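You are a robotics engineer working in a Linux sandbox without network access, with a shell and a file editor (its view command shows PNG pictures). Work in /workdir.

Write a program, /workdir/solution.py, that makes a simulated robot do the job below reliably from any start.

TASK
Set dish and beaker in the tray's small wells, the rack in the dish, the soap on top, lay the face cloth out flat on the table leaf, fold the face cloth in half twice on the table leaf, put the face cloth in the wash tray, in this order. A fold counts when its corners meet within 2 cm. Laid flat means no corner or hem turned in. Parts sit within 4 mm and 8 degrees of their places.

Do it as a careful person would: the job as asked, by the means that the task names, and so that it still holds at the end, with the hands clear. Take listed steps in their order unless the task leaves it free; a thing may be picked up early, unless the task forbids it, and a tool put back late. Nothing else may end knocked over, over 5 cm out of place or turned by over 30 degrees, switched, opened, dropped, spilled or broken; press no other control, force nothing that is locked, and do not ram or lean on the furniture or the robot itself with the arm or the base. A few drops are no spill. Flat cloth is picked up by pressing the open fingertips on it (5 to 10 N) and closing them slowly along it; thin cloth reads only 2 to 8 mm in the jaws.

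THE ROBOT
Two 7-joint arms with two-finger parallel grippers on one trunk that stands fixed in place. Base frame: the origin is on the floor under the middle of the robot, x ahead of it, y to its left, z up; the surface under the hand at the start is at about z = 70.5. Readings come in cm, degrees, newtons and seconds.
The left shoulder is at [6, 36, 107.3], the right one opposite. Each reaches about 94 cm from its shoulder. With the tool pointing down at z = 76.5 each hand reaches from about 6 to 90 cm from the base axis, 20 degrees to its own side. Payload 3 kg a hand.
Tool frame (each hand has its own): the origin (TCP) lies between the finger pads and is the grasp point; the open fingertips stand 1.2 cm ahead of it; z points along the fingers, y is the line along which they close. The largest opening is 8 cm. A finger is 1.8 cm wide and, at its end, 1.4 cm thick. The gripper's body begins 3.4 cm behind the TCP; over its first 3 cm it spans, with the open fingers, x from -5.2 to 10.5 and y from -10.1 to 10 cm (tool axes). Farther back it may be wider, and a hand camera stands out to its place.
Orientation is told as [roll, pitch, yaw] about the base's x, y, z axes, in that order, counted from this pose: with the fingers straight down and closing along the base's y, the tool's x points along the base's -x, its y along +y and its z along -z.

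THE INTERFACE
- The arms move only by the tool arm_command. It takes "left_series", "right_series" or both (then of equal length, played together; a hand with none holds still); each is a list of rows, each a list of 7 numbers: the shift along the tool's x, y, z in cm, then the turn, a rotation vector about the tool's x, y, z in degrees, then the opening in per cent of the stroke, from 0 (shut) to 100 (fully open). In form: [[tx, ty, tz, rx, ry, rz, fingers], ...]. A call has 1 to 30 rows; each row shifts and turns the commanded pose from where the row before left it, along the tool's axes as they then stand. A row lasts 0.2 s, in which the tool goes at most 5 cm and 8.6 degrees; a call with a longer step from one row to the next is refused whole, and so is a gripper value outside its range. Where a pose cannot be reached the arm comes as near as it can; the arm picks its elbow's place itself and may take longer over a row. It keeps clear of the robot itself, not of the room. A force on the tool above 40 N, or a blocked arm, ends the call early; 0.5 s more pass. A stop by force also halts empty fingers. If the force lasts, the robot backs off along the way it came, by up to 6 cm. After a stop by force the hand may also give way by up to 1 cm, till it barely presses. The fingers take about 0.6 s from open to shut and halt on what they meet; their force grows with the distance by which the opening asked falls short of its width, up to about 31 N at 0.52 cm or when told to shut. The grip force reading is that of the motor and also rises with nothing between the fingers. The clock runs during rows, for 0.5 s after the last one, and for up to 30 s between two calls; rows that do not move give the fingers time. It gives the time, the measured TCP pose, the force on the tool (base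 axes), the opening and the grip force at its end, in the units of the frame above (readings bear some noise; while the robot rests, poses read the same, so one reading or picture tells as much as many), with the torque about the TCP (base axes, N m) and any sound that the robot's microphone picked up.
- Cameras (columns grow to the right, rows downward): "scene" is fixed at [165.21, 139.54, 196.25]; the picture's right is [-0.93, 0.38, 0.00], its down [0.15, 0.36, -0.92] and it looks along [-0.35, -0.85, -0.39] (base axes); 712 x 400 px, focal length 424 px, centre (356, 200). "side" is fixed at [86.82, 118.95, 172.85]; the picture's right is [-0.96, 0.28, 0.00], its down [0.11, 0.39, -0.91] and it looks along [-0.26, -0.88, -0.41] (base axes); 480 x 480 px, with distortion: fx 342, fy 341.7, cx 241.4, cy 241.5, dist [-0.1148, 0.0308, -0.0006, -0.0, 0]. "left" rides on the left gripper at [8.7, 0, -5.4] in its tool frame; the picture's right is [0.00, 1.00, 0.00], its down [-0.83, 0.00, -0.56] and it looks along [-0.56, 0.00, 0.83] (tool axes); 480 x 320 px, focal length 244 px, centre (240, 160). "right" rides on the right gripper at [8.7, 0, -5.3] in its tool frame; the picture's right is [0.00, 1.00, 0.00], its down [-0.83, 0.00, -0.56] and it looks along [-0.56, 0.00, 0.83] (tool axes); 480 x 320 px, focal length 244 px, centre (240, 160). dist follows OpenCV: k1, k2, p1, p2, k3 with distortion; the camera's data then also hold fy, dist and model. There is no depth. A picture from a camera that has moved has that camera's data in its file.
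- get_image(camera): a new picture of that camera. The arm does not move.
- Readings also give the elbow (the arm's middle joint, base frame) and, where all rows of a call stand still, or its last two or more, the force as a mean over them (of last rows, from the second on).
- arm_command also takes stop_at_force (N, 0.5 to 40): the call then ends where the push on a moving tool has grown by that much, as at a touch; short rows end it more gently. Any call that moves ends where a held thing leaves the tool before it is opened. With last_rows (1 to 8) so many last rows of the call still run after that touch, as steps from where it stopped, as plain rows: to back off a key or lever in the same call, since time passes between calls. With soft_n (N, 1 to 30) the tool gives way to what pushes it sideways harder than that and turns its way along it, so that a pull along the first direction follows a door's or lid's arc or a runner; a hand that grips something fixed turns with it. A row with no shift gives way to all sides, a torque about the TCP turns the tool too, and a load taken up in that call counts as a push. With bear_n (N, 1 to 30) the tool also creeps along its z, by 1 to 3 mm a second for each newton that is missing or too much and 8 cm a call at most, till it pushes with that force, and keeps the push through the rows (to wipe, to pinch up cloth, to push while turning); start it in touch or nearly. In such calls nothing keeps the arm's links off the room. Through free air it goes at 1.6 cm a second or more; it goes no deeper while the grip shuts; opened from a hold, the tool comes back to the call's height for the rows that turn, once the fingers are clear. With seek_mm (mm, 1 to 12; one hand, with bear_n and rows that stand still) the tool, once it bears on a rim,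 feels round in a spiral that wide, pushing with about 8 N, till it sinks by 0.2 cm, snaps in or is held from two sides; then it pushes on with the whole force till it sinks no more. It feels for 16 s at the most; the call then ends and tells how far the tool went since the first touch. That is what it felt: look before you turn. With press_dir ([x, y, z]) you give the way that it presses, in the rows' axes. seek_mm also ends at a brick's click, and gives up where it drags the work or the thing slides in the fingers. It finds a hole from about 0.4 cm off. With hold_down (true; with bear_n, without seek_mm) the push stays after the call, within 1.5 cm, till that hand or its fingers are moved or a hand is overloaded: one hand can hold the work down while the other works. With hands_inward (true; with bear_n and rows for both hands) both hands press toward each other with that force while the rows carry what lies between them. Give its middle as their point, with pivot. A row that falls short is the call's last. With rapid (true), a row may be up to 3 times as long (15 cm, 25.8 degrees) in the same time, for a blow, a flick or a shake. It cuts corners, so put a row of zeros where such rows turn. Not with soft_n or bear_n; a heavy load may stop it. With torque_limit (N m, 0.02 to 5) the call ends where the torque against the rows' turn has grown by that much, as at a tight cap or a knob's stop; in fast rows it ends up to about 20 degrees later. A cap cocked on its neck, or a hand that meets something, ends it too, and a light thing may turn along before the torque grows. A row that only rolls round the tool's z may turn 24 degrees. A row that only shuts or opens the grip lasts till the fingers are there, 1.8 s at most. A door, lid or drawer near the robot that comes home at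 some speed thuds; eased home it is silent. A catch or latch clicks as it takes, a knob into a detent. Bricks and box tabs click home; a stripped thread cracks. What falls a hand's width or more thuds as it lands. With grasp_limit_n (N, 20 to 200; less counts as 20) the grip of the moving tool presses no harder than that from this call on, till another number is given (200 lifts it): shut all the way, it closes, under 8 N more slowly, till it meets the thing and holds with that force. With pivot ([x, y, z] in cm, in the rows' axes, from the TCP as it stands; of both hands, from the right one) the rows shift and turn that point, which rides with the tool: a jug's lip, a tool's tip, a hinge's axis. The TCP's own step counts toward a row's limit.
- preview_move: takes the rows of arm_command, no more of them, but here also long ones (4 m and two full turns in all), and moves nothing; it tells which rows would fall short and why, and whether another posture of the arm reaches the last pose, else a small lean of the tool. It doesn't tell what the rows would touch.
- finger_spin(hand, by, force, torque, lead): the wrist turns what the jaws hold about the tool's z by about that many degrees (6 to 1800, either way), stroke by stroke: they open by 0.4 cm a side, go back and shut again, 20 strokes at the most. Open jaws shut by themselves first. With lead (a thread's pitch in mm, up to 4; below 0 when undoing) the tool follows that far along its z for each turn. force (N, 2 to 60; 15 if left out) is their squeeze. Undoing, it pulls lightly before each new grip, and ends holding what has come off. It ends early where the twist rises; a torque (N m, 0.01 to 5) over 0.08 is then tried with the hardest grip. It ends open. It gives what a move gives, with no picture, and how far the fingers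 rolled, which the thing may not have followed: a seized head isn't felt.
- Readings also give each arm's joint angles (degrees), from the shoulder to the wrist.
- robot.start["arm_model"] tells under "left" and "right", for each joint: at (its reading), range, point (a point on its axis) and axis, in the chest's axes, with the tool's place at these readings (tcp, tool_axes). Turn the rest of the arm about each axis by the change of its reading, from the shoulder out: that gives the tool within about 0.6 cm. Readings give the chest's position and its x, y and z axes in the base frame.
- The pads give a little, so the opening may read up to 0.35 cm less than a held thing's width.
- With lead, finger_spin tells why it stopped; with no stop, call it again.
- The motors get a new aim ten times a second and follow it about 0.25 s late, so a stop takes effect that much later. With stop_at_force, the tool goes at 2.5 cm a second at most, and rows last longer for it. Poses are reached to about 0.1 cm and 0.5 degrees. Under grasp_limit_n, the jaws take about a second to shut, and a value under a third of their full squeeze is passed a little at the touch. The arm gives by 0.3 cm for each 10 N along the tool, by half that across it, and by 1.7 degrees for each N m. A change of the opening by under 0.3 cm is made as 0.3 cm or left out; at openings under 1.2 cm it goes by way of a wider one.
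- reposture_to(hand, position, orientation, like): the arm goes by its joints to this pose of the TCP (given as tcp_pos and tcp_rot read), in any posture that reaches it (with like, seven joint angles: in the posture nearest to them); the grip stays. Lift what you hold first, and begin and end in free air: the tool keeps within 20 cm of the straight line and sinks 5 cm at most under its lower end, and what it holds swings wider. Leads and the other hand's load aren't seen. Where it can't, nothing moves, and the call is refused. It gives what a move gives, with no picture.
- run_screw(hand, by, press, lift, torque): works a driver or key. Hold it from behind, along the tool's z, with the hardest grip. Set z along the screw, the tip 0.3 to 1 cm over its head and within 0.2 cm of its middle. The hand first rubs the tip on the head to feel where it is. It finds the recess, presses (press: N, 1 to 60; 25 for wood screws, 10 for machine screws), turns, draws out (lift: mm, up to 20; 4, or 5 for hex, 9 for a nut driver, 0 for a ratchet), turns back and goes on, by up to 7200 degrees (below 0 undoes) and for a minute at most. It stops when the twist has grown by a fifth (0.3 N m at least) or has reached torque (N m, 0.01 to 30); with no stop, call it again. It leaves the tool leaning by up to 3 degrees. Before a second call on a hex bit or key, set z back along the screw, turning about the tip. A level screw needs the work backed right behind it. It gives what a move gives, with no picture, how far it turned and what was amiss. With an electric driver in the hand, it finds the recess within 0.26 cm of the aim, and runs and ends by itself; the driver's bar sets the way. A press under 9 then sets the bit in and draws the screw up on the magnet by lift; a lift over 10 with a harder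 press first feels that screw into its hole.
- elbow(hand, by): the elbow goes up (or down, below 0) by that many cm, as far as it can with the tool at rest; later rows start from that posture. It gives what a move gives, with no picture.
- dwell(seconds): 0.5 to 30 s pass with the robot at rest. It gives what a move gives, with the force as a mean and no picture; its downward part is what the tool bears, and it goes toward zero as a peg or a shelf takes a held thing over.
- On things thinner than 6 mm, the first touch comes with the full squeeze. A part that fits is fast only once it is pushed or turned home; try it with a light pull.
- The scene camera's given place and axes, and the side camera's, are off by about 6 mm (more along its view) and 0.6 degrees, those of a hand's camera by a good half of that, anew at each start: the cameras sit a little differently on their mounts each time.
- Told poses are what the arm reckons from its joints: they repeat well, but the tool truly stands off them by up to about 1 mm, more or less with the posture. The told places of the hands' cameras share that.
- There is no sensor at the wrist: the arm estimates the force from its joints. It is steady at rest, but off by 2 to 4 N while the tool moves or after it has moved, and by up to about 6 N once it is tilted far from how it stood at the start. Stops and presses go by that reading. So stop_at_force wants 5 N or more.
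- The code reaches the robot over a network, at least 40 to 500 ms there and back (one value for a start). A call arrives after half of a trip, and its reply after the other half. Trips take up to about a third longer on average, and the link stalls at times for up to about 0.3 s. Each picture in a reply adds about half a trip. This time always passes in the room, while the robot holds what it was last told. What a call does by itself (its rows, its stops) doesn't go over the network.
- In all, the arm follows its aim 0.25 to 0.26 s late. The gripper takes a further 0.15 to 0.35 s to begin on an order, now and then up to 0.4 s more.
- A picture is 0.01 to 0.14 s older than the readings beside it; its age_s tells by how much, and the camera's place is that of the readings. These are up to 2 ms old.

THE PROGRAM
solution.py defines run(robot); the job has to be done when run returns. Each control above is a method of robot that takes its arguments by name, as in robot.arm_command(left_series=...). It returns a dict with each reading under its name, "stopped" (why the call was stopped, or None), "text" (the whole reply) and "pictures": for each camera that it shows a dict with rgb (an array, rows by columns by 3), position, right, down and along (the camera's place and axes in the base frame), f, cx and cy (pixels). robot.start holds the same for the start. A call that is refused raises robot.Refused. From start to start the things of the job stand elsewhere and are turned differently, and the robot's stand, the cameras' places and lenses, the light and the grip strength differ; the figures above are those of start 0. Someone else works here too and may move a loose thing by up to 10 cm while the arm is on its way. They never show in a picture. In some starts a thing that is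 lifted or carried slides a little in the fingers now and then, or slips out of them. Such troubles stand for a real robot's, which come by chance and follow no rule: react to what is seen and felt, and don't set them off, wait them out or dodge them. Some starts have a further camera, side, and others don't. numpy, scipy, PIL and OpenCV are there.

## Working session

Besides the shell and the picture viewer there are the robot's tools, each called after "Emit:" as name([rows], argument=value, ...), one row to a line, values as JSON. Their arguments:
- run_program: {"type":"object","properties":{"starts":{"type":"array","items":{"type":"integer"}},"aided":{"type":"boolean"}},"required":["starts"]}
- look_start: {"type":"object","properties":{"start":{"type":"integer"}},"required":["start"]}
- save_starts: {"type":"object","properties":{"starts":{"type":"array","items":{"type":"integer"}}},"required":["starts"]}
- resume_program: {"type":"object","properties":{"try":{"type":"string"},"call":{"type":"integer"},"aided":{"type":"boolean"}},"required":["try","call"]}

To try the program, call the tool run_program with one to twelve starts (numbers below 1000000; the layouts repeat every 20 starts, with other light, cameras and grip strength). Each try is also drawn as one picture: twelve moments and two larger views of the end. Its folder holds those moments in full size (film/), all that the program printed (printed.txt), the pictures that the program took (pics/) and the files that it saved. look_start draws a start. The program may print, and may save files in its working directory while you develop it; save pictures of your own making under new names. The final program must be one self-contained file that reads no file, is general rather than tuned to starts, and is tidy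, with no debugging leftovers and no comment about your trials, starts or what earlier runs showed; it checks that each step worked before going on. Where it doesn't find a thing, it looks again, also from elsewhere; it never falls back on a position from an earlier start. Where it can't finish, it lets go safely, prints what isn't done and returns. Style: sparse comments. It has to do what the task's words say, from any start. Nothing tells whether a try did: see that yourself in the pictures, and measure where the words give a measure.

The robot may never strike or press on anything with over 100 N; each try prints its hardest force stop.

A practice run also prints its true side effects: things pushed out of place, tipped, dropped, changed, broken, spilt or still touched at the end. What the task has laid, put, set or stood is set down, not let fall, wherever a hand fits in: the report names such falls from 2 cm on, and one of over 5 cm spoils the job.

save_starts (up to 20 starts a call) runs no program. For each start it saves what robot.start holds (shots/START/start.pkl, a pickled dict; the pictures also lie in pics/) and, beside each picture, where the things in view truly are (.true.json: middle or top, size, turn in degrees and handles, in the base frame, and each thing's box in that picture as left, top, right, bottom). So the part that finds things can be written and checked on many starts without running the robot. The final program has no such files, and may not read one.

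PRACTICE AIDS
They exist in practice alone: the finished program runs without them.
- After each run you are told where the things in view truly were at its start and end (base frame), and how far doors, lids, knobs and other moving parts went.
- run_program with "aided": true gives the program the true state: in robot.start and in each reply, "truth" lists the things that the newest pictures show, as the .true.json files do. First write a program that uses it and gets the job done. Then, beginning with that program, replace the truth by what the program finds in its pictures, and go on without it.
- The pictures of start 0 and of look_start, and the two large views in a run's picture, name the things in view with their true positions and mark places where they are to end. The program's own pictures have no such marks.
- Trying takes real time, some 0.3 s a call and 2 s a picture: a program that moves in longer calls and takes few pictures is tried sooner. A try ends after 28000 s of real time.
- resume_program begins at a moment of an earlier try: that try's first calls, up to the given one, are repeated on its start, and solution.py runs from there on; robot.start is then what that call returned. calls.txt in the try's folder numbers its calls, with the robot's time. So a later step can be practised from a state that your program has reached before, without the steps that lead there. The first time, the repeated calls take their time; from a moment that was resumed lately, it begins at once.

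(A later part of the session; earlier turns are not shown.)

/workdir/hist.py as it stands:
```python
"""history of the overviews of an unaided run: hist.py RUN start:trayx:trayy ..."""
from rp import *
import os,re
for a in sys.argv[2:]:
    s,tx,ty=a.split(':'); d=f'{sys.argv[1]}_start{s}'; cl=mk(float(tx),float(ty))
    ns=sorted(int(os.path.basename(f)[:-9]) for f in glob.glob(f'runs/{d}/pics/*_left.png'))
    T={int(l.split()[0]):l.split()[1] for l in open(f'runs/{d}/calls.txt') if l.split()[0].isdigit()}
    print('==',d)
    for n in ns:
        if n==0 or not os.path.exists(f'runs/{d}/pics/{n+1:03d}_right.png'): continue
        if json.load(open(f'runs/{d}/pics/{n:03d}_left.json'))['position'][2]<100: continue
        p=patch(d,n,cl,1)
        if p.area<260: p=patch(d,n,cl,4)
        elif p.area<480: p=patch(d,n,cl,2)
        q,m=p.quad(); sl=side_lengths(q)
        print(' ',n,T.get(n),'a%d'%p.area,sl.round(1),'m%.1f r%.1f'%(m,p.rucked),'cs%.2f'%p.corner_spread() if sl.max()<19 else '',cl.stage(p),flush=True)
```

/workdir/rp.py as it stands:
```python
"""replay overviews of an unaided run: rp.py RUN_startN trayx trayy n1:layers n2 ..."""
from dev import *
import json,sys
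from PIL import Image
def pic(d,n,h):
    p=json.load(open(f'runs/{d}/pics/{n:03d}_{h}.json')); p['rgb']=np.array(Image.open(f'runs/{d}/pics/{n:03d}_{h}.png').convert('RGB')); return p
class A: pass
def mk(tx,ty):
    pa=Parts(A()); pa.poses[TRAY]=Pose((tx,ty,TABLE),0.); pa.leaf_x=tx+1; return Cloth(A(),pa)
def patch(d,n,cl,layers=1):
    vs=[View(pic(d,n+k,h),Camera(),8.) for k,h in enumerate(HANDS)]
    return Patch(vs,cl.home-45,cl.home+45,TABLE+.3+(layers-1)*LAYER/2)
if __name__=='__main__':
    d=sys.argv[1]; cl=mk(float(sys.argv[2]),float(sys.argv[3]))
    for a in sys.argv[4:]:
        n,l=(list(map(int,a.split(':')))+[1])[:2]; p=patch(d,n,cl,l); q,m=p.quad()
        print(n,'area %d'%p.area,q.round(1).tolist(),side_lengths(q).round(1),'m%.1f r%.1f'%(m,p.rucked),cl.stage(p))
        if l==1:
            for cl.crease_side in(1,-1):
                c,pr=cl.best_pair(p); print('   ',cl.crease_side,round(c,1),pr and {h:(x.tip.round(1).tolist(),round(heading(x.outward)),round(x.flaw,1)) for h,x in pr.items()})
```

Emit:
run_program(starts=[402,405,407,410,411,413,414,418,420,421,422,423], aided=false)

```text
start 402: the program ran to its end; ended at 365 s after 218 calls; force stops 0; side effects: none; picture: runs/065_start402/film.png
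truly, at the start (base frame, cm): soap dish middle [59.2, 11.6, 71.7], turned -177.0 degrees; soap rack middle [65.2, -0.9, 71.3], turned 53.0 degrees; bar of soap middle [52.8, -4.4, 71.6], turned 167.0 degrees; beaker middle [55.5, 19.1, 74.5], turned -93.0 degrees; face cloth middle [42.6, 9.3, 72.4], its own corners [[39.5, 19.5, 70.8], [34.9, 9.6, 70.8], [44.5, -4.8, 70.8], [45.0, 20.6, 72.5]], 34% lying open; table leaf top [50.5, -9.5, 70.5], turned -90.0 degrees; wash tray top [45.5, 36.5, 71.1], turned -90.0 degrees; wash tray middle [49.5, 36.5, 71.5], turned -90.0 degrees; cotton wipe middle [79.0, -13.3, 70.7], its own corners [[74.9, -18.3, 70.6], [81.4, -18.9, 70.8], [83.1, -8.2, 70.6], [76.5, -7.6, 70.7]], 100% lying open
truly, at the end (base frame, cm): soap dish middle [59.9, 40.5, 72.3], turned -90.0 degrees; soap rack middle [59.9, 40.6, 73.1], turned 90.0 degrees; bar of soap middle [59.9, 40.5, 75.0], turned 90.0 degrees; beaker middle [59.9, 30.7, 75.1], turned -107.0 degrees; face cloth middle [45.5, 37.4, 72.5], its own corners [[38.8, 31.4, 73.8], [38.4, 30.1, 71.5], [38.3, 30.5, 72.1], [38.2, 30.2, 72.7]], 25% lying open; table leaf top [50.5, -9.5, 70.5], turned -90.0 degrees; wash tray top [45.5, 36.5, 71.1], turned -90.0 degrees; wash tray middle [49.5, 36.5, 71.5], turned -90.0 degrees

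start 405: the program ran to its end; ended at 520 s after 277 calls; force stops 0; side effects: none; picture: runs/065_start405/film.png
truly, at the start (base frame, cm): soap dish middle [69.0, 9.4, 71.7], turned -94.0 degrees; soap rack middle [67.4, -9.7, 71.3], turned -87.0 degrees; bar of soap middle [59.8, -10.7, 71.6], turned -98.0 degrees; beaker middle [60.5, 9.2, 74.5], turned -98.0 degrees; face cloth middle [47.4, -3.1, 72.5], its own corners [[42.3, 8.6, 70.8], [39.1, -3.6, 71.0], [51.5, -17.1, 70.8], [49.4, 6.2, 71.6]], 34% lying open; table leaf top [55.5, -19.5, 70.5], turned -90.0 degrees; wash tray top [50.5, 26.5, 71.1], turned -90.0 degrees; wash tray middle [54.5, 26.5, 71.5], turned -90.0 degrees; cotton wipe middle [84.0, -23.3, 70.7], its own corners [[79.9, -28.3, 70.6], [86.4, -29.0, 70.8], [88.0, -18.3, 70.6], [81.5, -17.6, 70.7]], 100% lying open
truly, at the end (base frame, cm): soap dish middle [64.8, 30.6, 72.3], turned -90.0 degrees; soap rack middle [64.9, 30.6, 73.1], turned 89.0 degrees; bar of soap middle [64.9, 30.5, 75.0], turned -90.0 degrees; beaker middle [64.8, 20.7, 75.1], turned -103.0 degrees; face cloth middle [50.5, 27.3, 72.4], its own corners [[43.5, 20.8, 73.9], [43.5, 20.3, 71.5], [43.6, 20.1, 72.1], [43.2, 19.9, 72.6]], 25% lying open; table leaf top [55.5, -19.5, 70.5], turned -90.0 degrees; wash tray top [50.5, 26.5, 71.1], turned -90.0 degrees; wash tray middle [54.5, 26.5, 71.5], turned -90.0 degrees

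start 407: the program ran to its end; ended at 627 s after 297 calls; force stops 0; side effects: none; picture: runs/065_start407/film.png
truly, at the start (base frame, cm): soap dish middle [74.1, 12.9, 71.7], turned -83.0 degrees; soap rack middle [68.9, -9.9, 71.3], turned 80.0 degrees; bar of soap middle [66.0, 1.8, 71.6], turned -69.0 degrees; beaker middle [64.3, 11.8, 74.5], turned -82.0 degrees; face cloth middle [52.6, 4.3, 72.4], its own corners [[49.5, 14.5, 70.8], [44.9, 4.6, 70.8], [54.5, -9.8, 70.8], [55.0, 15.6, 72.5]], 34% lying open; table leaf top [60.5, -14.5, 70.5], turned -90.0 degrees; wash tray top [55.5, 31.5, 71.1], turned -90.0 degrees; wash tray middle [59.5, 31.5, 71.5], turned -90.0 degrees; cotton wipe middle [89.0, -18.3, 70.7], its own corners [[84.9, -23.3, 70.6], [91.4, -24.0, 70.8], [93.0, -13.3, 70.6], [86.5, -12.6, 70.7]], 100% lying open; cotton wipe middle [92.6, -30.3, 72.6], its own corners [[93.1, -34.6, 72.4], [96.3, -28.8, 72.4], [96.4, -28.5, 72.6], [93.2, -34.3, 72.7]], 57% lying open
truly, at the end (base frame, cm): soap dish middle [70.0, 35.6, 72.3], turned -90.0 degrees; soap rack middle [69.9, 35.6, 73.1], turned -90.0 degrees; bar of soap middle [70.0, 35.8, 75.0], turned -90.0 degrees; beaker middle [69.9, 25.8, 75.1], turned -80.0 degrees; face cloth middle [55.6, 31.8, 72.4], its own corners [[48.3, 25.0, 71.6], [49.2, 24.9, 73.4], [48.6, 24.1, 72.9], [48.9, 24.3, 72.1]], 26% lying open; table leaf top [60.5, -14.5, 70.5], turned -90.0 degrees; wash tray top [55.5, 31.5, 71.1], turned -90.0 degrees; wash tray middle [59.5, 31.5, 71.5], turned -90.0 degrees

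start 410: the program ran to its end; ended at 496 s after 232 calls; force stops 0; side effects: none; picture: runs/065_start410/film.png
truly, at the start (base frame, cm): soap dish middle [59.3, 7.7, 71.7], turned -97.0 degrees; soap rack middle [50.9, 6.6, 71.3], turned -71.0 degrees; bar of soap middle [50.3, -4.7, 71.6], turned -112.0 degrees; beaker middle [48.8, -14.1, 74.5], turned 90.0 degrees; face cloth middle [36.6, 1.0, 72.6], its own corners [[31.8, 13.5, 70.8], [29.0, 1.4, 71.0], [37.9, -11.0, 70.8], [36.8, 12.7, 72.7]], 32% lying open; table leaf top [45.5, -19.5, 70.5], turned -90.0 degrees; wash tray top [40.5, 26.5, 71.1], turned -90.0 degrees; wash tray middle [44.5, 26.5, 71.5], turned -90.0 degrees; cotton wipe middle [74.0, -23.3, 70.7], its own corners [[69.9, -28.3, 70.6], [76.4, -29.0, 70.8], [78.0, -18.3, 70.6], [71.5, -17.6, 70.7]], 100% lying open; cotton wipe middle [77.6, -35.3, 72.6], its own corners [[78.0, -39.6, 72.4], [81.3, -33.8, 72.4], [81.4, -33.5, 72.6], [78.2, -39.3, 72.7]], 57% lying open; cotton wipe middle [77.2, -35.1, 72.1], its own corners [[76.7, -30.9, 72.1], [73.5, -36.7, 72.0], [73.4, -36.9, 72.2], [76.6, -31.1, 72.4]], 57% lying open; cotton wipe middle [77.5, -35.4, 71.5], its own corners [[78.1, -39.6, 71.4], [81.2, -33.8, 71.3], [81.3, -33.6, 71.6], [78.2, -39.4, 71.6]], 57% lying open; cotton wipe middle [77.2, -35.2, 71.0], its own corners [[76.7, -31.0, 70.9], [73.5, -36.8, 70.8], [73.4, -37.0, 71.1], [76.6, -31.2, 71.1]], 57% lying open; small drawer middle [79.2, -36.2, 71.9], turned -119.0 degrees; cotton wipe middle [76.9, -44.8, 73.1], its own corners [[76.9, -49.1, 72.9], [80.7, -43.7, 72.9], [80.9, -43.5, 73.2], [77.1, -48.9, 73.2]], 57% lying open; cotton wipe middle [82.4, -38.1, 73.2], its own corners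 [[83.0, -42.3, 73.4], [86.1, -36.5, 73.0], [86.2, -36.2, 73.3], [83.1, -42.1, 73.6]], 58% lying open
truly, at the end (base frame, cm): soap dish middle [54.9, 30.4, 72.3], turned -90.0 degrees; soap rack middle [54.9, 30.3, 73.1], turned -90.0 degrees; bar of soap middle [54.9, 30.5, 75.0], turned -90.0 degrees; beaker middle [54.8, 20.7, 75.1], turned 87.0 degrees; face cloth middle [40.8, 26.9, 72.5], its own corners [[34.2, 19.5, 72.4], [33.5, 20.3, 73.3], [34.0, 19.3, 71.4], [35.1, 19.0, 72.1]], 26% lying open; table leaf top [45.5, -19.5, 70.5], turned -90.0 degrees; wash tray top [40.5, 26.5, 71.1], turned -90.0 degrees; wash tray middle [44.5, 26.5, 71.5], turned -90.0 degrees; cotton wipe middle [72.0, -52.5, 73.1], its own corners [[71.8, -56.7, 72.9], [75.9, -51.5, 72.9], [76.0, -51.3, 73.4], [72.0, -56.5, 73.2]], 58% lying open; cotton wipe middle [71.7, -52.3, 72.6], its own corners [[71.8, -48.1, 72.5], [67.7, -53.2, 72.5], [67.6, -53.5, 72.8], [71.7, -48.3, 72.8]], 58% lying open; cotton wipe middle [72.0, -52.5, 72.0], its own corners [[71.8, -56.8, 71.8], [75.9, -51.6, 71.8], [76.0, -51.4, 72.1], [72.0, -56.5, 72.1]], 58% lying open; cotton wipe middle [71.6, -52.4, 71.5], its own corners [[71.7, -48.2, 71.4], [67.7, -53.4, 71.3], [67.5, -53.6, 71.6], [71.5, -48.4, 71.7]], 58% lying open; cotton wipe middle [71.9, -52.6, 71.0], its own corners [[71.8, -56.8, 70.8], [75.8, -51.6, 70.8], [76.0, -51.4, 71.1], [71.9, -56.6, 71.1]], 58% lying open; small drawer middle [73.4, -53.7, 71.9], turned -128.0 degrees

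start 411: the program ran to its end; ended at 463 s after 263 calls; force stops 0; side effects: none; picture: runs/065_start411/film.png
truly, at the start (base frame, cm): soap dish middle [64.5, -1.3, 71.7], turned -90.0 degrees; soap rack middle [60.9, -14.7, 71.3], turned 82.0 degrees; bar of soap middle [53.6, -23.8, 71.6], turned 100.0 degrees; beaker middle [57.1, -5.5, 74.5], turned 86.0 degrees; face cloth middle [42.6, -10.7, 72.4], its own corners [[39.5, -0.5, 70.8], [34.9, -10.4, 70.8], [44.5, -24.8, 70.8], [45.0, 0.6, 72.5]], 34% lying open; table leaf top [50.5, -29.5, 70.5], turned -90.0 degrees; wash tray top [45.5, 16.5, 71.1], turned -90.0 degrees; wash tray middle [49.5, 16.5, 71.5], turned -90.0 degrees; cotton wipe middle [79.0, -33.3, 70.7], its own corners [[74.9, -38.3, 70.6], [81.4, -39.0, 70.8], [83.0, -28.3, 70.6], [76.5, -27.6, 70.7]], 100% lying open; cotton wipe middle [82.6, -45.3, 72.6], its own corners [[83.0, -49.6, 72.4], [86.3, -43.8, 72.4], [86.4, -43.5, 72.6], [83.2, -49.3, 72.7]], 57% lying open; cotton wipe middle [82.2, -45.1, 72.1], its own corners [[81.7, -40.9, 72.1], [78.5, -46.7, 72.0], [78.4, -46.9, 72.2], [81.6, -41.1, 72.4]], 57% lying open; cotton wipe middle [82.5, -45.4, 71.5], its own corners [[83.1, -49.6, 71.4], [86.2, -43.8, 71.3], [86.3, -43.6, 71.6], [83.2, -49.4, 71.6]], 57% lying open; cotton wipe middle [82.2, -45.2, 71.0], its own corners [[81.7, -41.0, 70.9], [78.5, -46.8, 70.8], [78.4, -47.0, 71.1], [81.6, -41.2, 71.1]], 57% lying open
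truly, at the end (base frame, cm): soap dish middle [59.9, 20.5, 72.3], turned -90.0 degrees; soap rack middle [59.9, 20.5, 73.1], turned 90.0 degrees; bar of soap middle [59.9, 20.6, 75.0], turned -90.0 degrees; beaker middle [59.9, 10.8, 75.1], turned 90.0 degrees; face cloth middle [45.5, 16.6, 72.4], its own corners [[39.1, 10.0, 73.7], [38.2, 9.8, 71.4], [38.2, 9.5, 72.1], [38.6, 8.9, 72.6]], 25% lying open; table leaf top [50.5, -29.5, 70.5], turned -90.0 degrees; wash tray top [45.5, 16.5, 71.1], turned -90.0 degrees

start 413: the program ran to its end; ended at 363 s after 220 calls; force stops 0; side effects: none; picture: runs/065_start413/film.png
truly, at the start (base frame, cm): soap dish middle [59.4, -0.6, 71.7], turned -80.0 degrees; soap rack middle [43.1, -28.0, 71.3], turned -179.0 degrees; bar of soap middle [55.2, -10.6, 71.6], turned -14.0 degrees; beaker middle [47.3, -0.5, 74.5], turned -101.0 degrees; face cloth middle [35.7, -7.6, 72.5], its own corners [[32.5, 2.8, 70.8], [27.8, -7.3, 71.0], [39.8, -22.0, 70.8], [36.3, 2.8, 70.8]], 35% lying open; table leaf top [45.5, -29.5, 70.5], turned -90.0 degrees; wash tray top [40.5, 16.5, 71.1], turned -90.0 degrees; wash tray middle [44.5, 16.5, 71.5], turned -90.0 degrees; cotton wipe middle [77.6, -45.3, 72.6], its own corners [[78.0, -49.6, 72.4], [81.3, -43.8, 72.4], [81.4, -43.5, 72.6], [78.2, -49.3, 72.7]], 57% lying open; cotton wipe middle [74.0, -33.3, 70.7], its own corners [[69.9, -38.3, 70.6], [76.4, -39.0, 70.8], [78.0, -28.3, 70.6], [71.5, -27.6, 70.7]], 100% lying open; cotton wipe middle [77.2, -45.1, 72.1], its own corners [[76.7, -40.9, 72.1], [73.5, -46.7, 72.0], [73.4, -46.9, 72.2], [76.6, -41.1, 72.4]], 57% lying open; cotton wipe middle [77.5, -45.4, 71.5], its own corners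 [[78.1, -49.6, 71.4], [81.2, -43.8, 71.3], [81.3, -43.6, 71.6], [78.2, -49.4, 71.6]], 57% lying open; cotton wipe middle [76.9, -54.8, 73.1], its own corners [[76.9, -59.1, 72.9], [80.7, -53.7, 72.9], [80.9, -53.5, 73.2], [77.1, -58.9, 73.2]], 57% lying open; cotton wipe middle [77.2, -45.2, 71.0], its own corners [[76.7, -41.0, 70.9], [73.5, -46.8, 70.8], [73.4, -47.0, 71.1], [76.6, -41.2, 71.1]], 57% lying open; cotton wipe middle [76.6, -54.6, 72.6], its own corners [[76.6, -50.4, 72.6], [72.7, -55.7, 72.4], [72.6, -56.0, 72.7], [76.5, -50.6, 72.9]], 58% lying open; cotton wipe middle [72.0, -62.5, 73.1], its own corners [[71.8, -66.7, 72.9], [75.9, -61.5, 72.9], [76.0, -61.3, 73.4], [72.0, -66.5, 73.2]], 58% lying open
truly, at the end (base frame, cm): soap dish middle [54.9, 20.5, 72.3], turned -90.0 degrees; soap rack middle [54.9, 20.5, 73.1], turned -90.0 degrees; bar of soap middle [55.0, 20.5, 75.0], turned -90.0 degrees; beaker middle [54.9, 10.7, 75.1], turned -102.0 degrees; face cloth middle [40.8, 16.8, 72.4], its own corners [[34.4, 9.1, 72.5], [33.3, 10.4, 73.4], [33.7, 9.5, 71.4], [34.3, 9.4, 72.0]], 26% lying open; table leaf top [45.5, -29.5, 70.5], turned -90.0 degrees; wash tray top [40.5, 16.5, 71.1], turned -90.0 degrees; cotton wipe middle [72.0, -62.5, 73.1], its own corners [[71.8, -66.7, 72.9], [75.9, -61.5, 72.9], [76.0, -61.3, 73.4], [72.0, -66.5, 73.2]], 58% lying open; cotton wipe middle [71.7, -62.3, 72.6], its own corners [[71.8, -58.1, 72.5], [67.7, -63.2, 72.5], [67.6, -63.5, 72.8], [71.7, -58.3, 72.8]], 58% lying open; cotton wipe middle [72.0, -62.5, 72.0], its own corners [[71.8, -66.8, 71.8], [75.9, -61.6, 71.8], [76.0, -61.4, 72.1], [72.0, -66.5, 72.1]], 58% lying open; cotton wipe middle [71.6, -62.4, 71.5], its own corners [[71.7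, -58.2, 71.4], [67.7, -63.4, 71.3], [67.5, -63.6, 71.6], [71.5, -58.4, 71.7]], 58% lying open; cotton wipe middle [71.9, -62.6, 71.0], its own corners [[71.8, -66.8, 70.8], [75.8, -61.6, 70.8], [76.0, -61.4, 71.1], [71.9, -66.6, 71.1]], 58% lying open

start 414: the program ran to its end; ended at 830 s after 467 calls; force stops 0; side effects: none; picture: runs/065_start414/film.png
truly, at the start (base frame, cm): soap dish middle [59.4, 19.8, 71.7], turned -93.0 degrees; soap rack middle [61.3, 4.8, 71.3], turned -71.0 degrees; bar of soap middle [52.0, 3.2, 71.6], turned -102.0 degrees; beaker middle [49.9, 18.7, 74.5], turned -73.0 degrees; face cloth middle [35.4, 5.5, 72.5], its own corners [[30.0, 17.6, 70.8], [27.6, 6.6, 70.9], [41.9, -8.5, 70.8], [34.7, 14.8, 73.7]], 35% lying open; table leaf top [45.5, -9.5, 70.5], turned -90.0 degrees; wash tray top [40.5, 36.5, 71.1], turned -90.0 degrees; wash tray middle [44.5, 36.5, 71.5], turned -90.0 degrees; cotton wipe middle [74.0, -13.3, 70.7], its own corners [[69.9, -18.3, 70.6], [76.4, -18.9, 70.8], [78.1, -8.2, 70.6], [71.5, -7.6, 70.7]], 100% lying open
truly, at the end (base frame, cm): soap dish middle [54.8, 40.6, 72.3], turned -90.0 degrees; soap rack middle [54.9, 40.5, 73.1], turned -90.0 degrees; bar of soap middle [54.8, 40.6, 75.0], turned -90.0 degrees; beaker middle [54.9, 30.7, 75.1], turned -61.0 degrees; face cloth middle [40.4, 36.7, 72.4], its own corners [[33.0, 29.9, 72.8], [33.7, 29.3, 72.5], [33.0, 29.6, 71.6], [33.3, 30.4, 73.3]], 25% lying open; table leaf top [45.5, -9.5, 70.5], turned -90.0 degrees; wash tray top [40.5, 36.5, 71.1], turned -90.0 degrees; wash tray middle [44.5, 36.5, 71.5], turned -90.0 degrees; cotton wipe middle [72.0, -42.5, 73.1], its own corners [[71.8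, -46.7, 72.9], [75.9, -41.5, 72.9], [76.0, -41.3, 73.4], [72.0, -46.5, 73.2]], 58% lying open; cotton wipe middle [71.7, -42.3, 72.6], its own corners [[71.8, -38.0, 72.5], [67.8, -43.2, 72.5], [67.6, -43.5, 72.8], [71.7, -38.3, 72.8]], 58% lying open; cotton wipe middle [72.0, -42.5, 72.0], its own corners [[71.9, -46.7, 71.8], [75.9, -41.5, 71.8], [76.0, -41.3, 72.1], [72.0, -46.5, 72.1]], 58% lying open; cotton wipe middle [71.6, -42.4, 71.5], its own corners [[71.7, -38.2, 71.4], [67.7, -43.3, 71.3], [67.5, -43.6, 71.6], [71.6, -38.4, 71.7]], 58% lying open; cotton wipe middle [71.9, -42.6, 71.0], its own corners [[71.8, -46.8, 70.8], [75.8, -41.6, 70.8], [76.0, -41.4, 71.1], [72.0, -46.6, 71.1]], 58% lying open

start 418: the program ran to its end; ended at 420 s after 218 calls; force stops 0; side effects: none; picture: runs/065_start418/film.png
truly, at the start (base frame, cm): soap dish middle [71.0, 5.3, 71.7], turned 93.0 degrees; soap rack middle [66.1, -4.7, 71.3], turned -9.0 degrees; bar of soap middle [56.3, -18.1, 71.6], turned 59.0 degrees; beaker middle [60.2, 8.7, 74.5], turned -89.0 degrees; face cloth middle [46.1, 2.7, 72.4], its own corners [[40.5, 15.1, 70.8], [38.2, 3.2, 70.8], [48.8, -11.7, 70.8], [51.8, 14.0, 73.4]], 38% lying open; table leaf top [55.5, -19.5, 70.5], turned -90.0 degrees; wash tray top [50.5, 26.5, 71.1], turned -90.0 degrees; wash tray middle [54.5, 26.5, 71.5], turned -90.0 degrees; cotton wipe middle [84.0, -23.3, 70.7], its own corners [[79.9, -28.3, 70.6], [86.4, -29.0, 70.8], [88.0, -18.3, 70.6], [81.5, -17.6, 70.7]], 100% lying open
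truly, at the end (base frame, cm): soap dish middle [64.9, 30.5, 72.3], turned 90.0 degrees; soap rack middle [65.0, 30.4, 73.1], turned -90.0 degrees; bar of soap middle [64.9, 30.7, 75.0], turned 90.0 degrees; beaker middle [64.9, 20.8, 75.1], turned -93.0 degrees; face cloth middle [50.4, 26.9, 72.4], its own corners [[43.3, 20.2, 73.6], [43.6, 20.4, 71.4], [43.5, 20.1, 71.9], [43.3, 18.7, 72.3]], 27% lying open; table leaf top [55.5, -19.5, 70.5], turned -90.0 degrees; wash tray top [50.5, 26.5, 71.1], turned -90.0 degrees; wash tray middle [54.5, 26.5, 71.5], turned -90.0 degrees

start 420: the program ran to its end; ended at 1111 s after 516 calls; force stops 0; side effects: none; picture: runs/065_start420/film.png
truly, at the start (base frame, cm): soap dish middle [74.4, 4.2, 71.7], turned -24.0 degrees; soap rack middle [69.2, -13.2, 71.3], turned 6.0 degrees; bar of soap middle [65.1, 5.9, 71.6], turned -90.0 degrees; beaker middle [71.6, 15.9, 74.5], turned -96.0 degrees; face cloth middle [51.2, 6.8, 72.8], its own corners [[47.7, 18.6, 70.8], [44.6, 8.2, 70.8], [53.2, -7.0, 70.8], [50.4, 17.5, 72.0]], 26% lying open; table leaf top [60.5, -14.5, 70.5], turned -90.0 degrees; wash tray top [55.5, 31.5, 71.1], turned -90.0 degrees; wash tray middle [59.5, 31.5, 71.5], turned -90.0 degrees; cotton wipe middle [89.0, -18.3, 70.7], its own corners [[84.9, -23.3, 70.6], [91.4, -24.0, 70.8], [93.0, -13.3, 70.6], [86.5, -12.6, 70.7]], 100% lying open; cotton wipe middle [92.6, -30.3, 72.6], its own corners [[93.1, -34.6, 72.4], [96.3, -28.8, 72.4], [96.4, -28.5, 72.6], [93.2, -34.3, 72.7]], 57% lying open; cotton wipe middle [92.2, -30.1, 72.1], its own corners [[91.7, -25.9, 72.1], [88.5, -31.7, 72.0], [88.4, -31.9, 72.2], [91.6, -26.1, 72.4]], 57% lying open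; cotton wipe middle [92.5, -30.4, 71.5], its own corners [[93.1, -34.6, 71.4], [96.2, -28.8, 71.3], [96.3, -28.6, 71.6], [93.2, -34.4, 71.6]], 57% lying open; cotton wipe middle [92.2, -30.2, 71.0], its own corners [[91.7, -26.0, 70.9], [88.5, -31.8, 70.8], [88.4, -32.0, 71.1], [91.6, -26.2, 71.1]], 57% lying open
truly, at the end (base frame, cm): soap dish middle [69.9, 35.4, 72.3], turned -90.0 degrees; soap rack middle [69.8, 35.3, 73.1], turned -91.0 degrees; bar of soap middle [69.9, 35.5, 75.0], turned -90.0 degrees; beaker middle [69.9, 25.8, 75.1], turned -101.0 degrees; face cloth middle [55.3, 31.8, 72.4], its own corners [[48.1, 25.4, 73.2], [48.2, 24.1, 72.4], [48.3, 24.5, 71.9], [48.0, 24.9, 71.4]], 26% lying open; table leaf top [60.5, -14.5, 70.5], turned -90.0 degrees; wash tray top [55.5, 31.5, 71.1], turned -90.0 degrees; wash tray middle [59.5, 31.5, 71.5], turned -90.0 degrees

start 421: the program ran to its end; ended at 411 s after 235 calls; force stops 0; side effects: none; picture: runs/065_start421/film.png
truly, at the start (base frame, cm): soap dish middle [74.8, 7.8, 71.7], turned -85.0 degrees; soap rack middle [68.0, -8.8, 71.3], turned -35.0 degrees; bar of soap middle [65.7, 5.4, 71.6], turned -103.0 degrees; beaker middle [61.9, 15.4, 74.5], turned -91.0 degrees; face cloth middle [50.7, 6.1, 72.3], its own corners [[44.6, 18.2, 70.8], [43.3, 6.9, 70.9], [57.2, -8.0, 70.8], [52.3, 18.8, 72.1]], 39% lying open; table leaf top [60.5, -14.5, 70.5], turned -90.0 degrees; wash tray top [55.5, 31.5, 71.1], turned -90.0 degrees; wash tray middle [59.5, 31.5, 71.5], turned -90.0 degrees
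truly, at the end (base frame, cm): soap dish middle [69.9, 35.6, 72.3], turned -90.0 degrees; soap rack middle [69.9, 35.6, 73.1], turned 90.0 degrees; bar of soap middle [69.8, 35.7, 75.0], turned -90.0 degrees; beaker middle [69.9, 25.8, 75.1], turned -98.0 degrees; face cloth middle [55.6, 31.8, 72.4], its own corners [[48.8, 25.4, 73.6], [48.2, 24.7, 71.4], [48.2, 24.7, 72.1], [48.7, 24.2, 72.6]], 26% lying open; table leaf top [60.5, -14.5, 70.5], turned -90.0 degrees; wash tray top [55.5, 31.5, 71.1], turned -90.0 degrees; wash tray middle [59.5, 31.5, 71.5], turned -90.0 degrees

start 422: the program ran to its end; ended at 358 s after 179 calls; force stops 0; side effects: none; picture: runs/065_start422/film.png
truly, at the start (base frame, cm): soap dish middle [59.2, 11.6, 71.7], turned -177.0 degrees; soap rack middle [65.2, -0.9, 71.3], turned 53.0 degrees; bar of soap middle [52.8, -4.4, 71.6], turned 167.0 degrees; beaker middle [55.5, 19.1, 74.5], turned -93.0 degrees; face cloth middle [42.6, 9.3, 72.4], its own corners [[39.5, 19.5, 70.8], [34.9, 9.6, 70.8], [44.5, -4.8, 70.8], [45.0, 20.6, 72.5]], 34% lying open; table leaf top [50.5, -9.5, 70.5], turned -90.0 degrees; wash tray top [45.5, 36.5, 71.1], turned -90.0 degrees; wash tray middle [49.5, 36.5, 71.5], turned -90.0 degrees; cotton wipe middle [79.0, -13.3, 70.7], its own corners [[74.9, -18.3, 70.6], [81.4, -19.0, 70.8], [83.0, -8.3, 70.6], [76.5, -7.6, 70.7]], 100% lying open; cotton wipe middle [82.6, -25.3, 72.6], its own corners [[83.1, -29.6, 72.4], [86.3, -23.8, 72.4], [86.4, -23.5, 72.6], [83.2, -29.3, 72.7]], 57% lying open
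truly, at the end (base frame, cm): soap dish middle [59.9, 40.5, 72.3], turned -90.0 degrees; soap rack middle [60.0, 40.5, 73.1], turned 90.0 degrees; bar of soap middle [60.0, 40.4, 75.0], turned 90.0 degrees; beaker middle [60.0, 30.7, 75.1], turned -87.0 degrees; face cloth middle [45.8, 36.5, 72.4], its own corners [[39.1, 30.0, 73.9], [38.9, 29.6, 71.4], [38.9, 29.2, 72.0], [38.8, 28.8, 72.6]], 25% lying open; table leaf top [50.5, -9.5, 70.5], turned -90.0 degrees; wash tray top [45.5, 36.5, 71.1], turned -90.0 degrees; wash tray middle [49.5, 36.5, 71.5], turned -90.0 degrees

start 423: the program ran to its end; ended at 333 s after 178 calls; force stops 0; side effects: none; picture: runs/065_start423/film.png
truly, at the start (base frame, cm): soap dish middle [73.6, 12.7, 71.7], turned -96.0 degrees; soap rack middle [72.3, -0.4, 71.3], turned 49.0 degrees; bar of soap middle [62.0, -13.4, 71.6], turned -15.0 degrees; beaker middle [62.5, 16.0, 74.5], turned -84.0 degrees; face cloth middle [50.9, 0.8, 72.8], its own corners [[46.2, 12.4, 70.8], [44.0, 1.2, 71.0], [53.9, -13.6, 70.8], [46.4, 9.8, 74.9]], 26% lying open; table leaf top [60.5, -14.5, 70.5], turned -90.0 degrees; wash tray top [55.5, 31.5, 71.1], turned -90.0 degrees; wash tray middle [59.5, 31.5, 71.5], turned -90.0 degrees; cotton wipe middle [89.0, -18.3, 70.7], its own corners [[84.9, -23.3, 70.6], [91.4, -24.0, 70.8], [93.0, -13.3, 70.6], [86.5, -12.6, 70.7]], 100% lying open; cotton wipe middle [92.6, -30.3, 72.6], its own corners [[93.1, -34.6, 72.4], [96.3, -28.8, 72.4], [96.4, -28.5, 72.6], [93.2, -34.3, 72.7]], 57% lying open; cotton wipe middle [92.2, -30.1, 72.1], its own corners [[91.7, -25.9, 72.1], [88.5, -31.7, 72.0], [88.4, -31.9, 72.2], [91.6, -26.1, 72.4]], 57% lying open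; cotton wipe middle [92.5, -30.4, 71.5], its own corners [[93.1, -34.6, 71.4], [96.2, -28.8, 71.3], [96.3, -28.6, 71.6], [93.2, -34.4, 71.6]], 57% lying open
truly, at the end (base frame, cm): soap dish middle [69.8, 35.5, 72.3], turned -90.0 degrees; soap rack middle [69.8, 35.5, 73.1], turned 90.0 degrees; bar of soap middle [69.7, 35.6, 75.0], turned -89.0 degrees; beaker middle [69.9, 25.8, 75.1], turned -91.0 degrees; face cloth middle [55.1, 31.7, 72.4], its own corners [[48.2, 25.2, 73.8], [47.9, 24.8, 71.4], [48.1, 24.5, 72.1], [47.8, 24.2, 72.6]], 25% lying open; table leaf top [60.5, -14.5, 70.5], turned -90.0 degrees; wash tray top [55.5, 31.5, 71.1], turned -90.0 degrees; wash tray middle [59.5, 31.5, 71.5], turned -90.0 degrees
```

```bash
cd /workdir && cmp solution.py src/sol_065.txt && echo same && python3 - <<'E'
import numpy as np
D={402:((49.5,36.5),[(59.9,40.5),(59.9,40.6),(59.9,40.5),(59.9,30.7)],[[38.8,31.4,73.8],[38.4,30.1,71.5],[38.3,30.5,72.1],[38.2,30.2,72.7]]),
405:((54.5,26.5),[(64.8,30.6),(64.9,30.6),(64.9,30.5),(64.8,20.7)],[[43.5,20.8,73.9],[43.5,20.3,71.5],[43.6,20.1,72.1],[43.2,19.9,72.6]]),
407:((59.5,31.5),[(70,35.6),(69.9,35.6),(70,35.8),(69.9,25.8)],[[48.3,25.0,71.6],[49.2,24.9,73.4],[48.6,24.1,72.9],[48.9,24.3,72.1]]),
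410:((44.5,26.5),[(54.9,30.4),(54.9,30.3),(54.9,30.5),(54.8,20.7)],[[34.2,19.5,72.4],[33.5,20.3,73.3],[34.0,19.3,71.4],[35.1,19.0,72.1]]),
411:((49.5,16.5),[(59.9,20.5),(59.9,20.5),(59.9,20.6),(59.9,10.8)],[[39.1,10.0,73.7],[38.2,9.8,71.4],[38.2,9.5,72.1],[38.6,8.9,72.6]]),
413:((44.5,16.5),[(54.9,20.5),(54.9,20.5),(55,20.5),(54.9,10.7)],[[34.4,9.1,72.5],[33.3,10.4,73.4],[33.7,9.5,71.4],[34.3,9.4,72.0]]),
414:((44.5,36.5),[(54.8,40.6),(54.9,40.5),(54.8,40.6),(54.9,30.7)],[[33.0,29.9,72.8],[33.7,29.3,72.5],[33.0,29.6,71.6],[33.3,30.4,73.3]]),
418:((54.5,26.5),[(64.9,30.5),(65,30.4),(64.9,30.7),(64.9,20.8)],[[43.3,20.2,73.6],[43.6,20.4,71.4],[43.5,20.1,71.9],[43.3,18.7,72.3]]),
420:((59.5,31.5),[(69.9,35.4),(69.8,35.3),(69.9,35.5),(69.9,25.8)],[[48.1,25.4,73.2],[48.2,24.1,72.4],[48.3,24.5,71.9],[48.0,24.9,71.4]]),
421:((59.5,31.5),[(69.9,35.6),(69.9,35.6),(69.8,35.7),(69.9,25.8)],[[48.8,25.4,73.6],[48.2,24.7,71.4],[48.2,24.7,72.1],[48.7,24.2,72.6]]),
422:((49.5,36.5),[(59.9,40.5),(60,40.5),(60,40.4),(60,30.7)],[[39.1,30.0,73.9],[38.9,29.6,71.4],[38.9,29.2,72.0],[38.8,28.8,72.6]]),
423:((59.5,31.5),[(69.8,35.5),(69.8,35.5),(69.7,35.6),(69.9,25.8)],[[48.2,25.2,73.8],[47.9,24.8,71.4],[48.1,24.5,72.1],[47.8,24.2,72.6]])}
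for s,(t,p,c) in D.items():
    c=np.array(c); d=c[:,None]-c
    e=np.linalg.norm(np.array(p)-t-np.array([(10.4,4.04)]*3+[(10.4,-5.7)]),axis=1).max()
    print(s,'corners level %.2f, with height %.2f, worst seat %.2f'%(np.linalg.norm(d[...,:2],axis=2).max(),np.linalg.norm(d,axis=2).max(),e))
E
cat runs/065_start*/printed.txt | head; grep -n "open(\|pickle\|truth\|import " solution.py
timeout 150 python3 hist.py 065 420:59.5:31.5 414:44.5:36.5 410:44.5:26.5 407:59.5:31.5 2>&1 | cut -c1-130 | tail -75
```

```text
same
402 corners level 1.36, with height 2.67, worst seat 0.10
405 corners level 0.95, with height 2.45, worst seat 0.14
407 corners level 1.00, with height 2.01, worst seat 0.28
410 corners level 2.06, with height 2.39, worst seat 0.24
411 corners level 1.21, with height 2.48, worst seat 0.06
413 corners level 1.70, with height 2.23, worst seat 0.11
414 corners level 1.17, with height 1.90, worst seat 0.12
418 corners level 1.73, with height 2.23, worst seat 0.17
420 corners level 1.30, with height 1.87, worst seat 0.26
421 corners level 1.20, with height 2.39, worst seat 0.19
422 corners level 1.24, with height 2.54, worst seat 0.17
423 corners level 1.08, with height 2.45, worst seat 0.21
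5:from collections import namedtuple
6:from contextlib import suppress
7:from copy import copy
8:from itertools import product
10:import cv2
11:import numpy as np
12:from scipy import ndimage
13:from scipy.optimize import least_squares
14:from scipy.spatial.transform import Rotation
== 065_start420
  142 260.5 a214 [17.7 12.3 19.2 13.5] m2.8 r62.2  None
  159 298.6 a318 [35.6 11.7 20.  17.1] m4.4 r29.7  None
  175 330.8 a470 [29.2 22.7 13.5 28.4] m2.5 r20.6  None
  200 385.2 a292 [14.9 21.4 13.9 25.2] m3.2 r55.1  None
  203 396.1 a289 [15.4 21.2 13.1 24.4] m2.6 r54.3  None
  226 450.8 a292 [15.2 21.5 13.3 24.4] m2.8 r53.5  None
  254 516.8 a296 [15.  21.2 13.9 25.6] m3.6 r46.6  None
  268 552.1 a292 [13.9 14.8 29.3 16. ] m3.1 r50.5  None
  295 614.6 a293 [27.5 16.1 22.7 16.4] m8.4 r44.5  None
  309 647.7 a306 [13.  14.3 30.4 18.1] m3.3 r55.3  None
  340 721.0 a435 [21.4 20.5 29.6 16.1] m2.8 r21.2  None
  355 757.7 a365 [24.9 14.1 35.9 14.9] m5.3 r7.1  None
  369 793.8 a345 [14.1 20.2 18.6 23.9] m4.9 r53.7  None
  377 813.0 a347 [13.9 20.3 18.9 24. ] m4.7 r56.2  None
  390 839.4 a352 [13.3 20.9 20.2 25.7] m4.6 r61.0  None
  411 889.4 a327 [13.5 18.1 33.  20.8] m3.6 r41.0  None
  424 911.5 a338 [ 3.7 29.  19.2 37.5] m3.5 r29.6  None
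  450 973.0 a388 [15.  26.4 40.7 15.4] m5.1 r28.2  None
  463 1001.6 a511 [29.3 26.3 25.4 19. ] m4.7 r38.3  None
  492 1062.7 a834 [27.9 28.6 29.2 29.1] m0.7 r0.0  None
  510 1099.4 a840 [29.5 28.7 28.3 28.9] m0.7 r0.0  0
  525 None a434 [29.8 14.3 29.4 14.7] m0.7 r0.0  1
  537 None a427 [29.3 14.3 29.  14.7] m0.5 r0.0  None
  551 None a222 [15.5 14.3 14.6 14.7] m0.4 r1.1 cs1.49 2
  566 None a214 [14.8 14.9 13.8 14.5] m0.4 r0.2 cs1.83 3
== 065_start414
  205 321.1 a297 [15.5 18.4 17.5 20.1] m2.0 r89.1  None
  234 381.5 a327 [43.5 25.9 27.9 53.7] m22.4 r43.9  None
  248 413.6 a451 [30.9 13.6 24.5 23.1] m5.6 r20.7  None
  263 445.0 a494 [30.6 12.4 27.8 25.3] m2.9 r25.6  None
  282 477.6 a863 [29.7 29.3 28.7 29.2] m0.5 r0.0  0
  297 502.5 a451 [30.1 14.4 29.6 15.4] m1.2 r0.0  1
  310 521.0 a444 [29.8 14.4 29.4 15.3] m1.0 r0.0  1
  322 546.8 a445 [29.9 14.4 29.4 15.3] m1.0 r0.0  1
  335 577.8 a444 [29.8 14.4 29.4 15.2] m1.0 r0.0  1
  348 601.2 a444 [29.9 14.4 29.3 15.2] m1.0 r0.0  1
  351 603.1 a444 [30.  14.4 29.4 15.2] m1.1 r0.0  1
  365 633.2 a436 [29.1 14.2 29.4 15.4] m1.6 r13.9  None
  383 672.9 a449 [30.  13.7 29.1 16.4] m0.9 r0.0  1
  412 728.1 a860 [28.4 29.2 30.  29.2] m0.6 r0.0  None
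  431 764.1 a860 [29.9 28.8 28.8 29.2] m0.7 r0.0  0
  445 787.8 a450 [30.7 14.2 29.9 15.2] m0.9 r0.0  1
  458 812.2 a446 [30.4 14.3 29.5 15.1] m0.8 r0.0  1
  471 None a444 [30.3 14.4 29.3 15.1] m0.9 r0.0  1
  483 None a443 [30.2 14.4 29.2 15.1] m0.9 r0.0  1
  497 None a224 [15.1 14.7 14.5 15.1] m0.5 r0.0 cs1.20 2
  513 None a216 [14.1 15.  13.8 15.3] m0.4 r0.0 cs1.35 3
== 065_start410
  127 239.9 a275 [22.8 11.8 21.  14.3] m3.0 r102.8  None
  142 280.8 a443 [22.3 29.3 23.1 14.9] m5.4 r90.5  None
  162 333.6 a804 [24.6 28.9 30.3 29.3] m1.1 r0.0  None
  182 390.0 a814 [26.3 29.1 29.2 29.3] m0.7 r0.0  None
  201 431.3 a829 [25.5 29.  30.9 29.8] m1.1 r0.0  None
  220 467.6 a859 [29.8 28.8 28.6 29.4] m0.7 r0.0  0
  236 None a451 [30.5 14.9 29.9 14.7] m1.1 r0.0  1
  251 None a227 [15.4 15.  14.4 15.3] m1.0 r0.0 cs1.35 2
  267 None a222 [14.9 15.4 13.5 15.6] m0.9 r0.0 cs1.55 3
== 065_start407
  140 275.2 a282 [24.3 16.6 18.5 13.7] m3.8 r107.8  None
  155 307.4 a405 [17.1 21.  25.3 20.5] m2.1 r99.7  None
  176 352.9 a836 [29.7 28.5 28.3 28.5] m0.6 r0.0  None
  192 385.0 a435 [30.1 14.  29.8 14.7] m0.6 r0.0  1
  206 418.4 a232 [16.3 14.5 15.1 14.7] m0.9 r2.4 cs1.82 2
  212 430.1 a231 [16.3 14.5 15.1 14.8] m0.9 r2.8 cs1.95 None
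  217 437.2 a232 [16.2 14.5 15.1 14.8] m0.9 r2.7 cs1.95 None
  220 443.0 a231 [16.3 14.4 15.1 14.7] m0.9 r3.0 cs1.96 None
  236 487.1 a434 [35.  15.9 23.3 16.3] m1.8 r5.2  None
  251 524.4 a427 [33.4 15.5 22.6 16.5] m1.2 r2.5  None
  272 572.6 a556 [31.5 28.1 28.8 12.1] m1.5 r24.7  None
  291 613.2 a843 [29.6 28.6 28.5 28.9] m0.5 r0.0  0
  306 None a438 [30.5 13.9 29.8 14.8] m1.1 r0.0  1
  320 None a219 [15.6 14.  14.7 14.5] m0.6 r0.0 cs1.00 2
  337 None a207 [14.5 14.5 13.8 14.2] m0.4 r0.0 cs1.51 3
```

View /workdir/runs/065_start410/film.png

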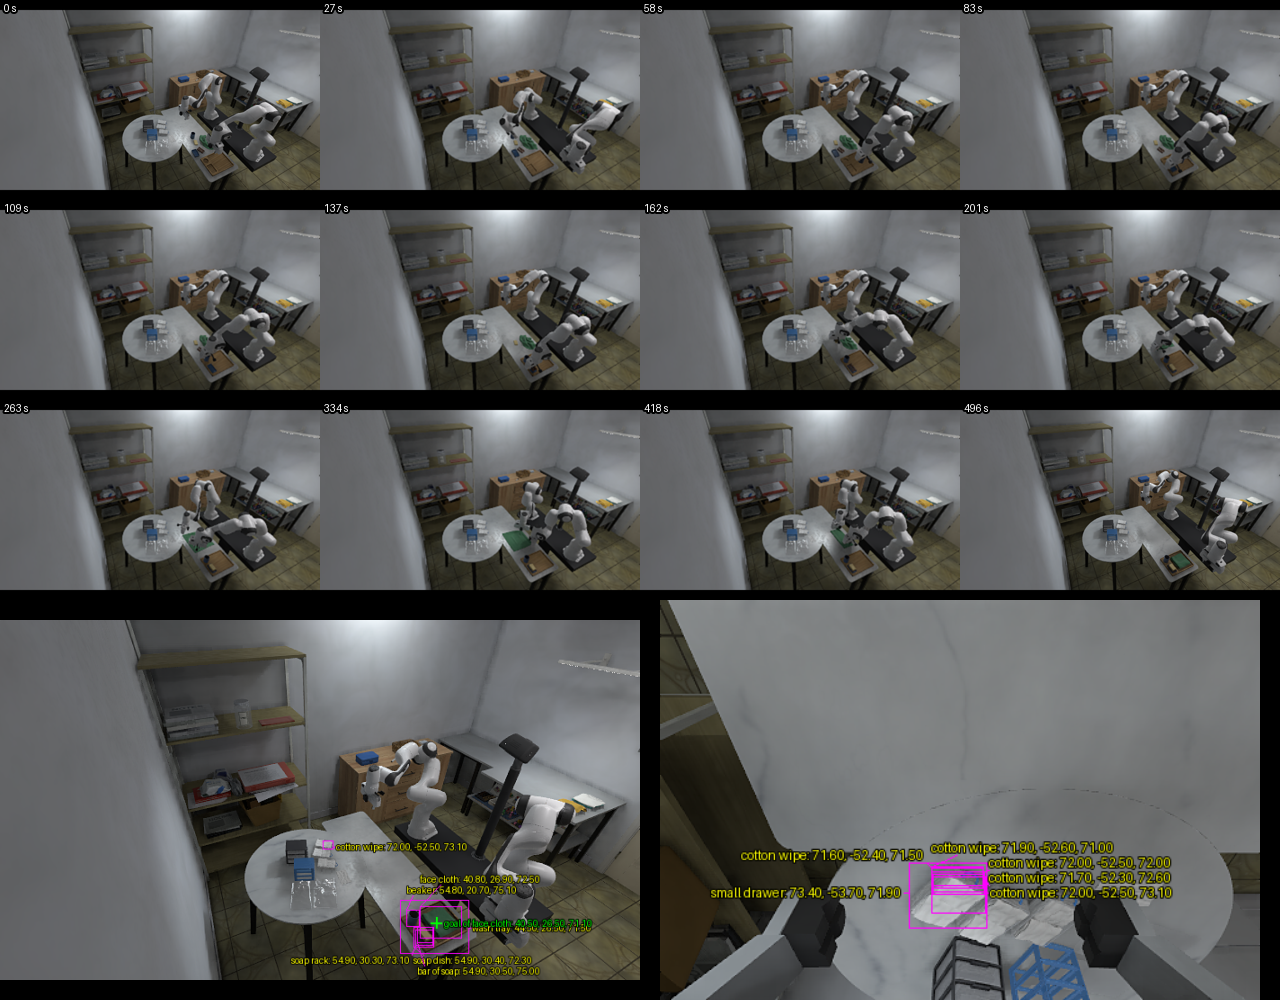

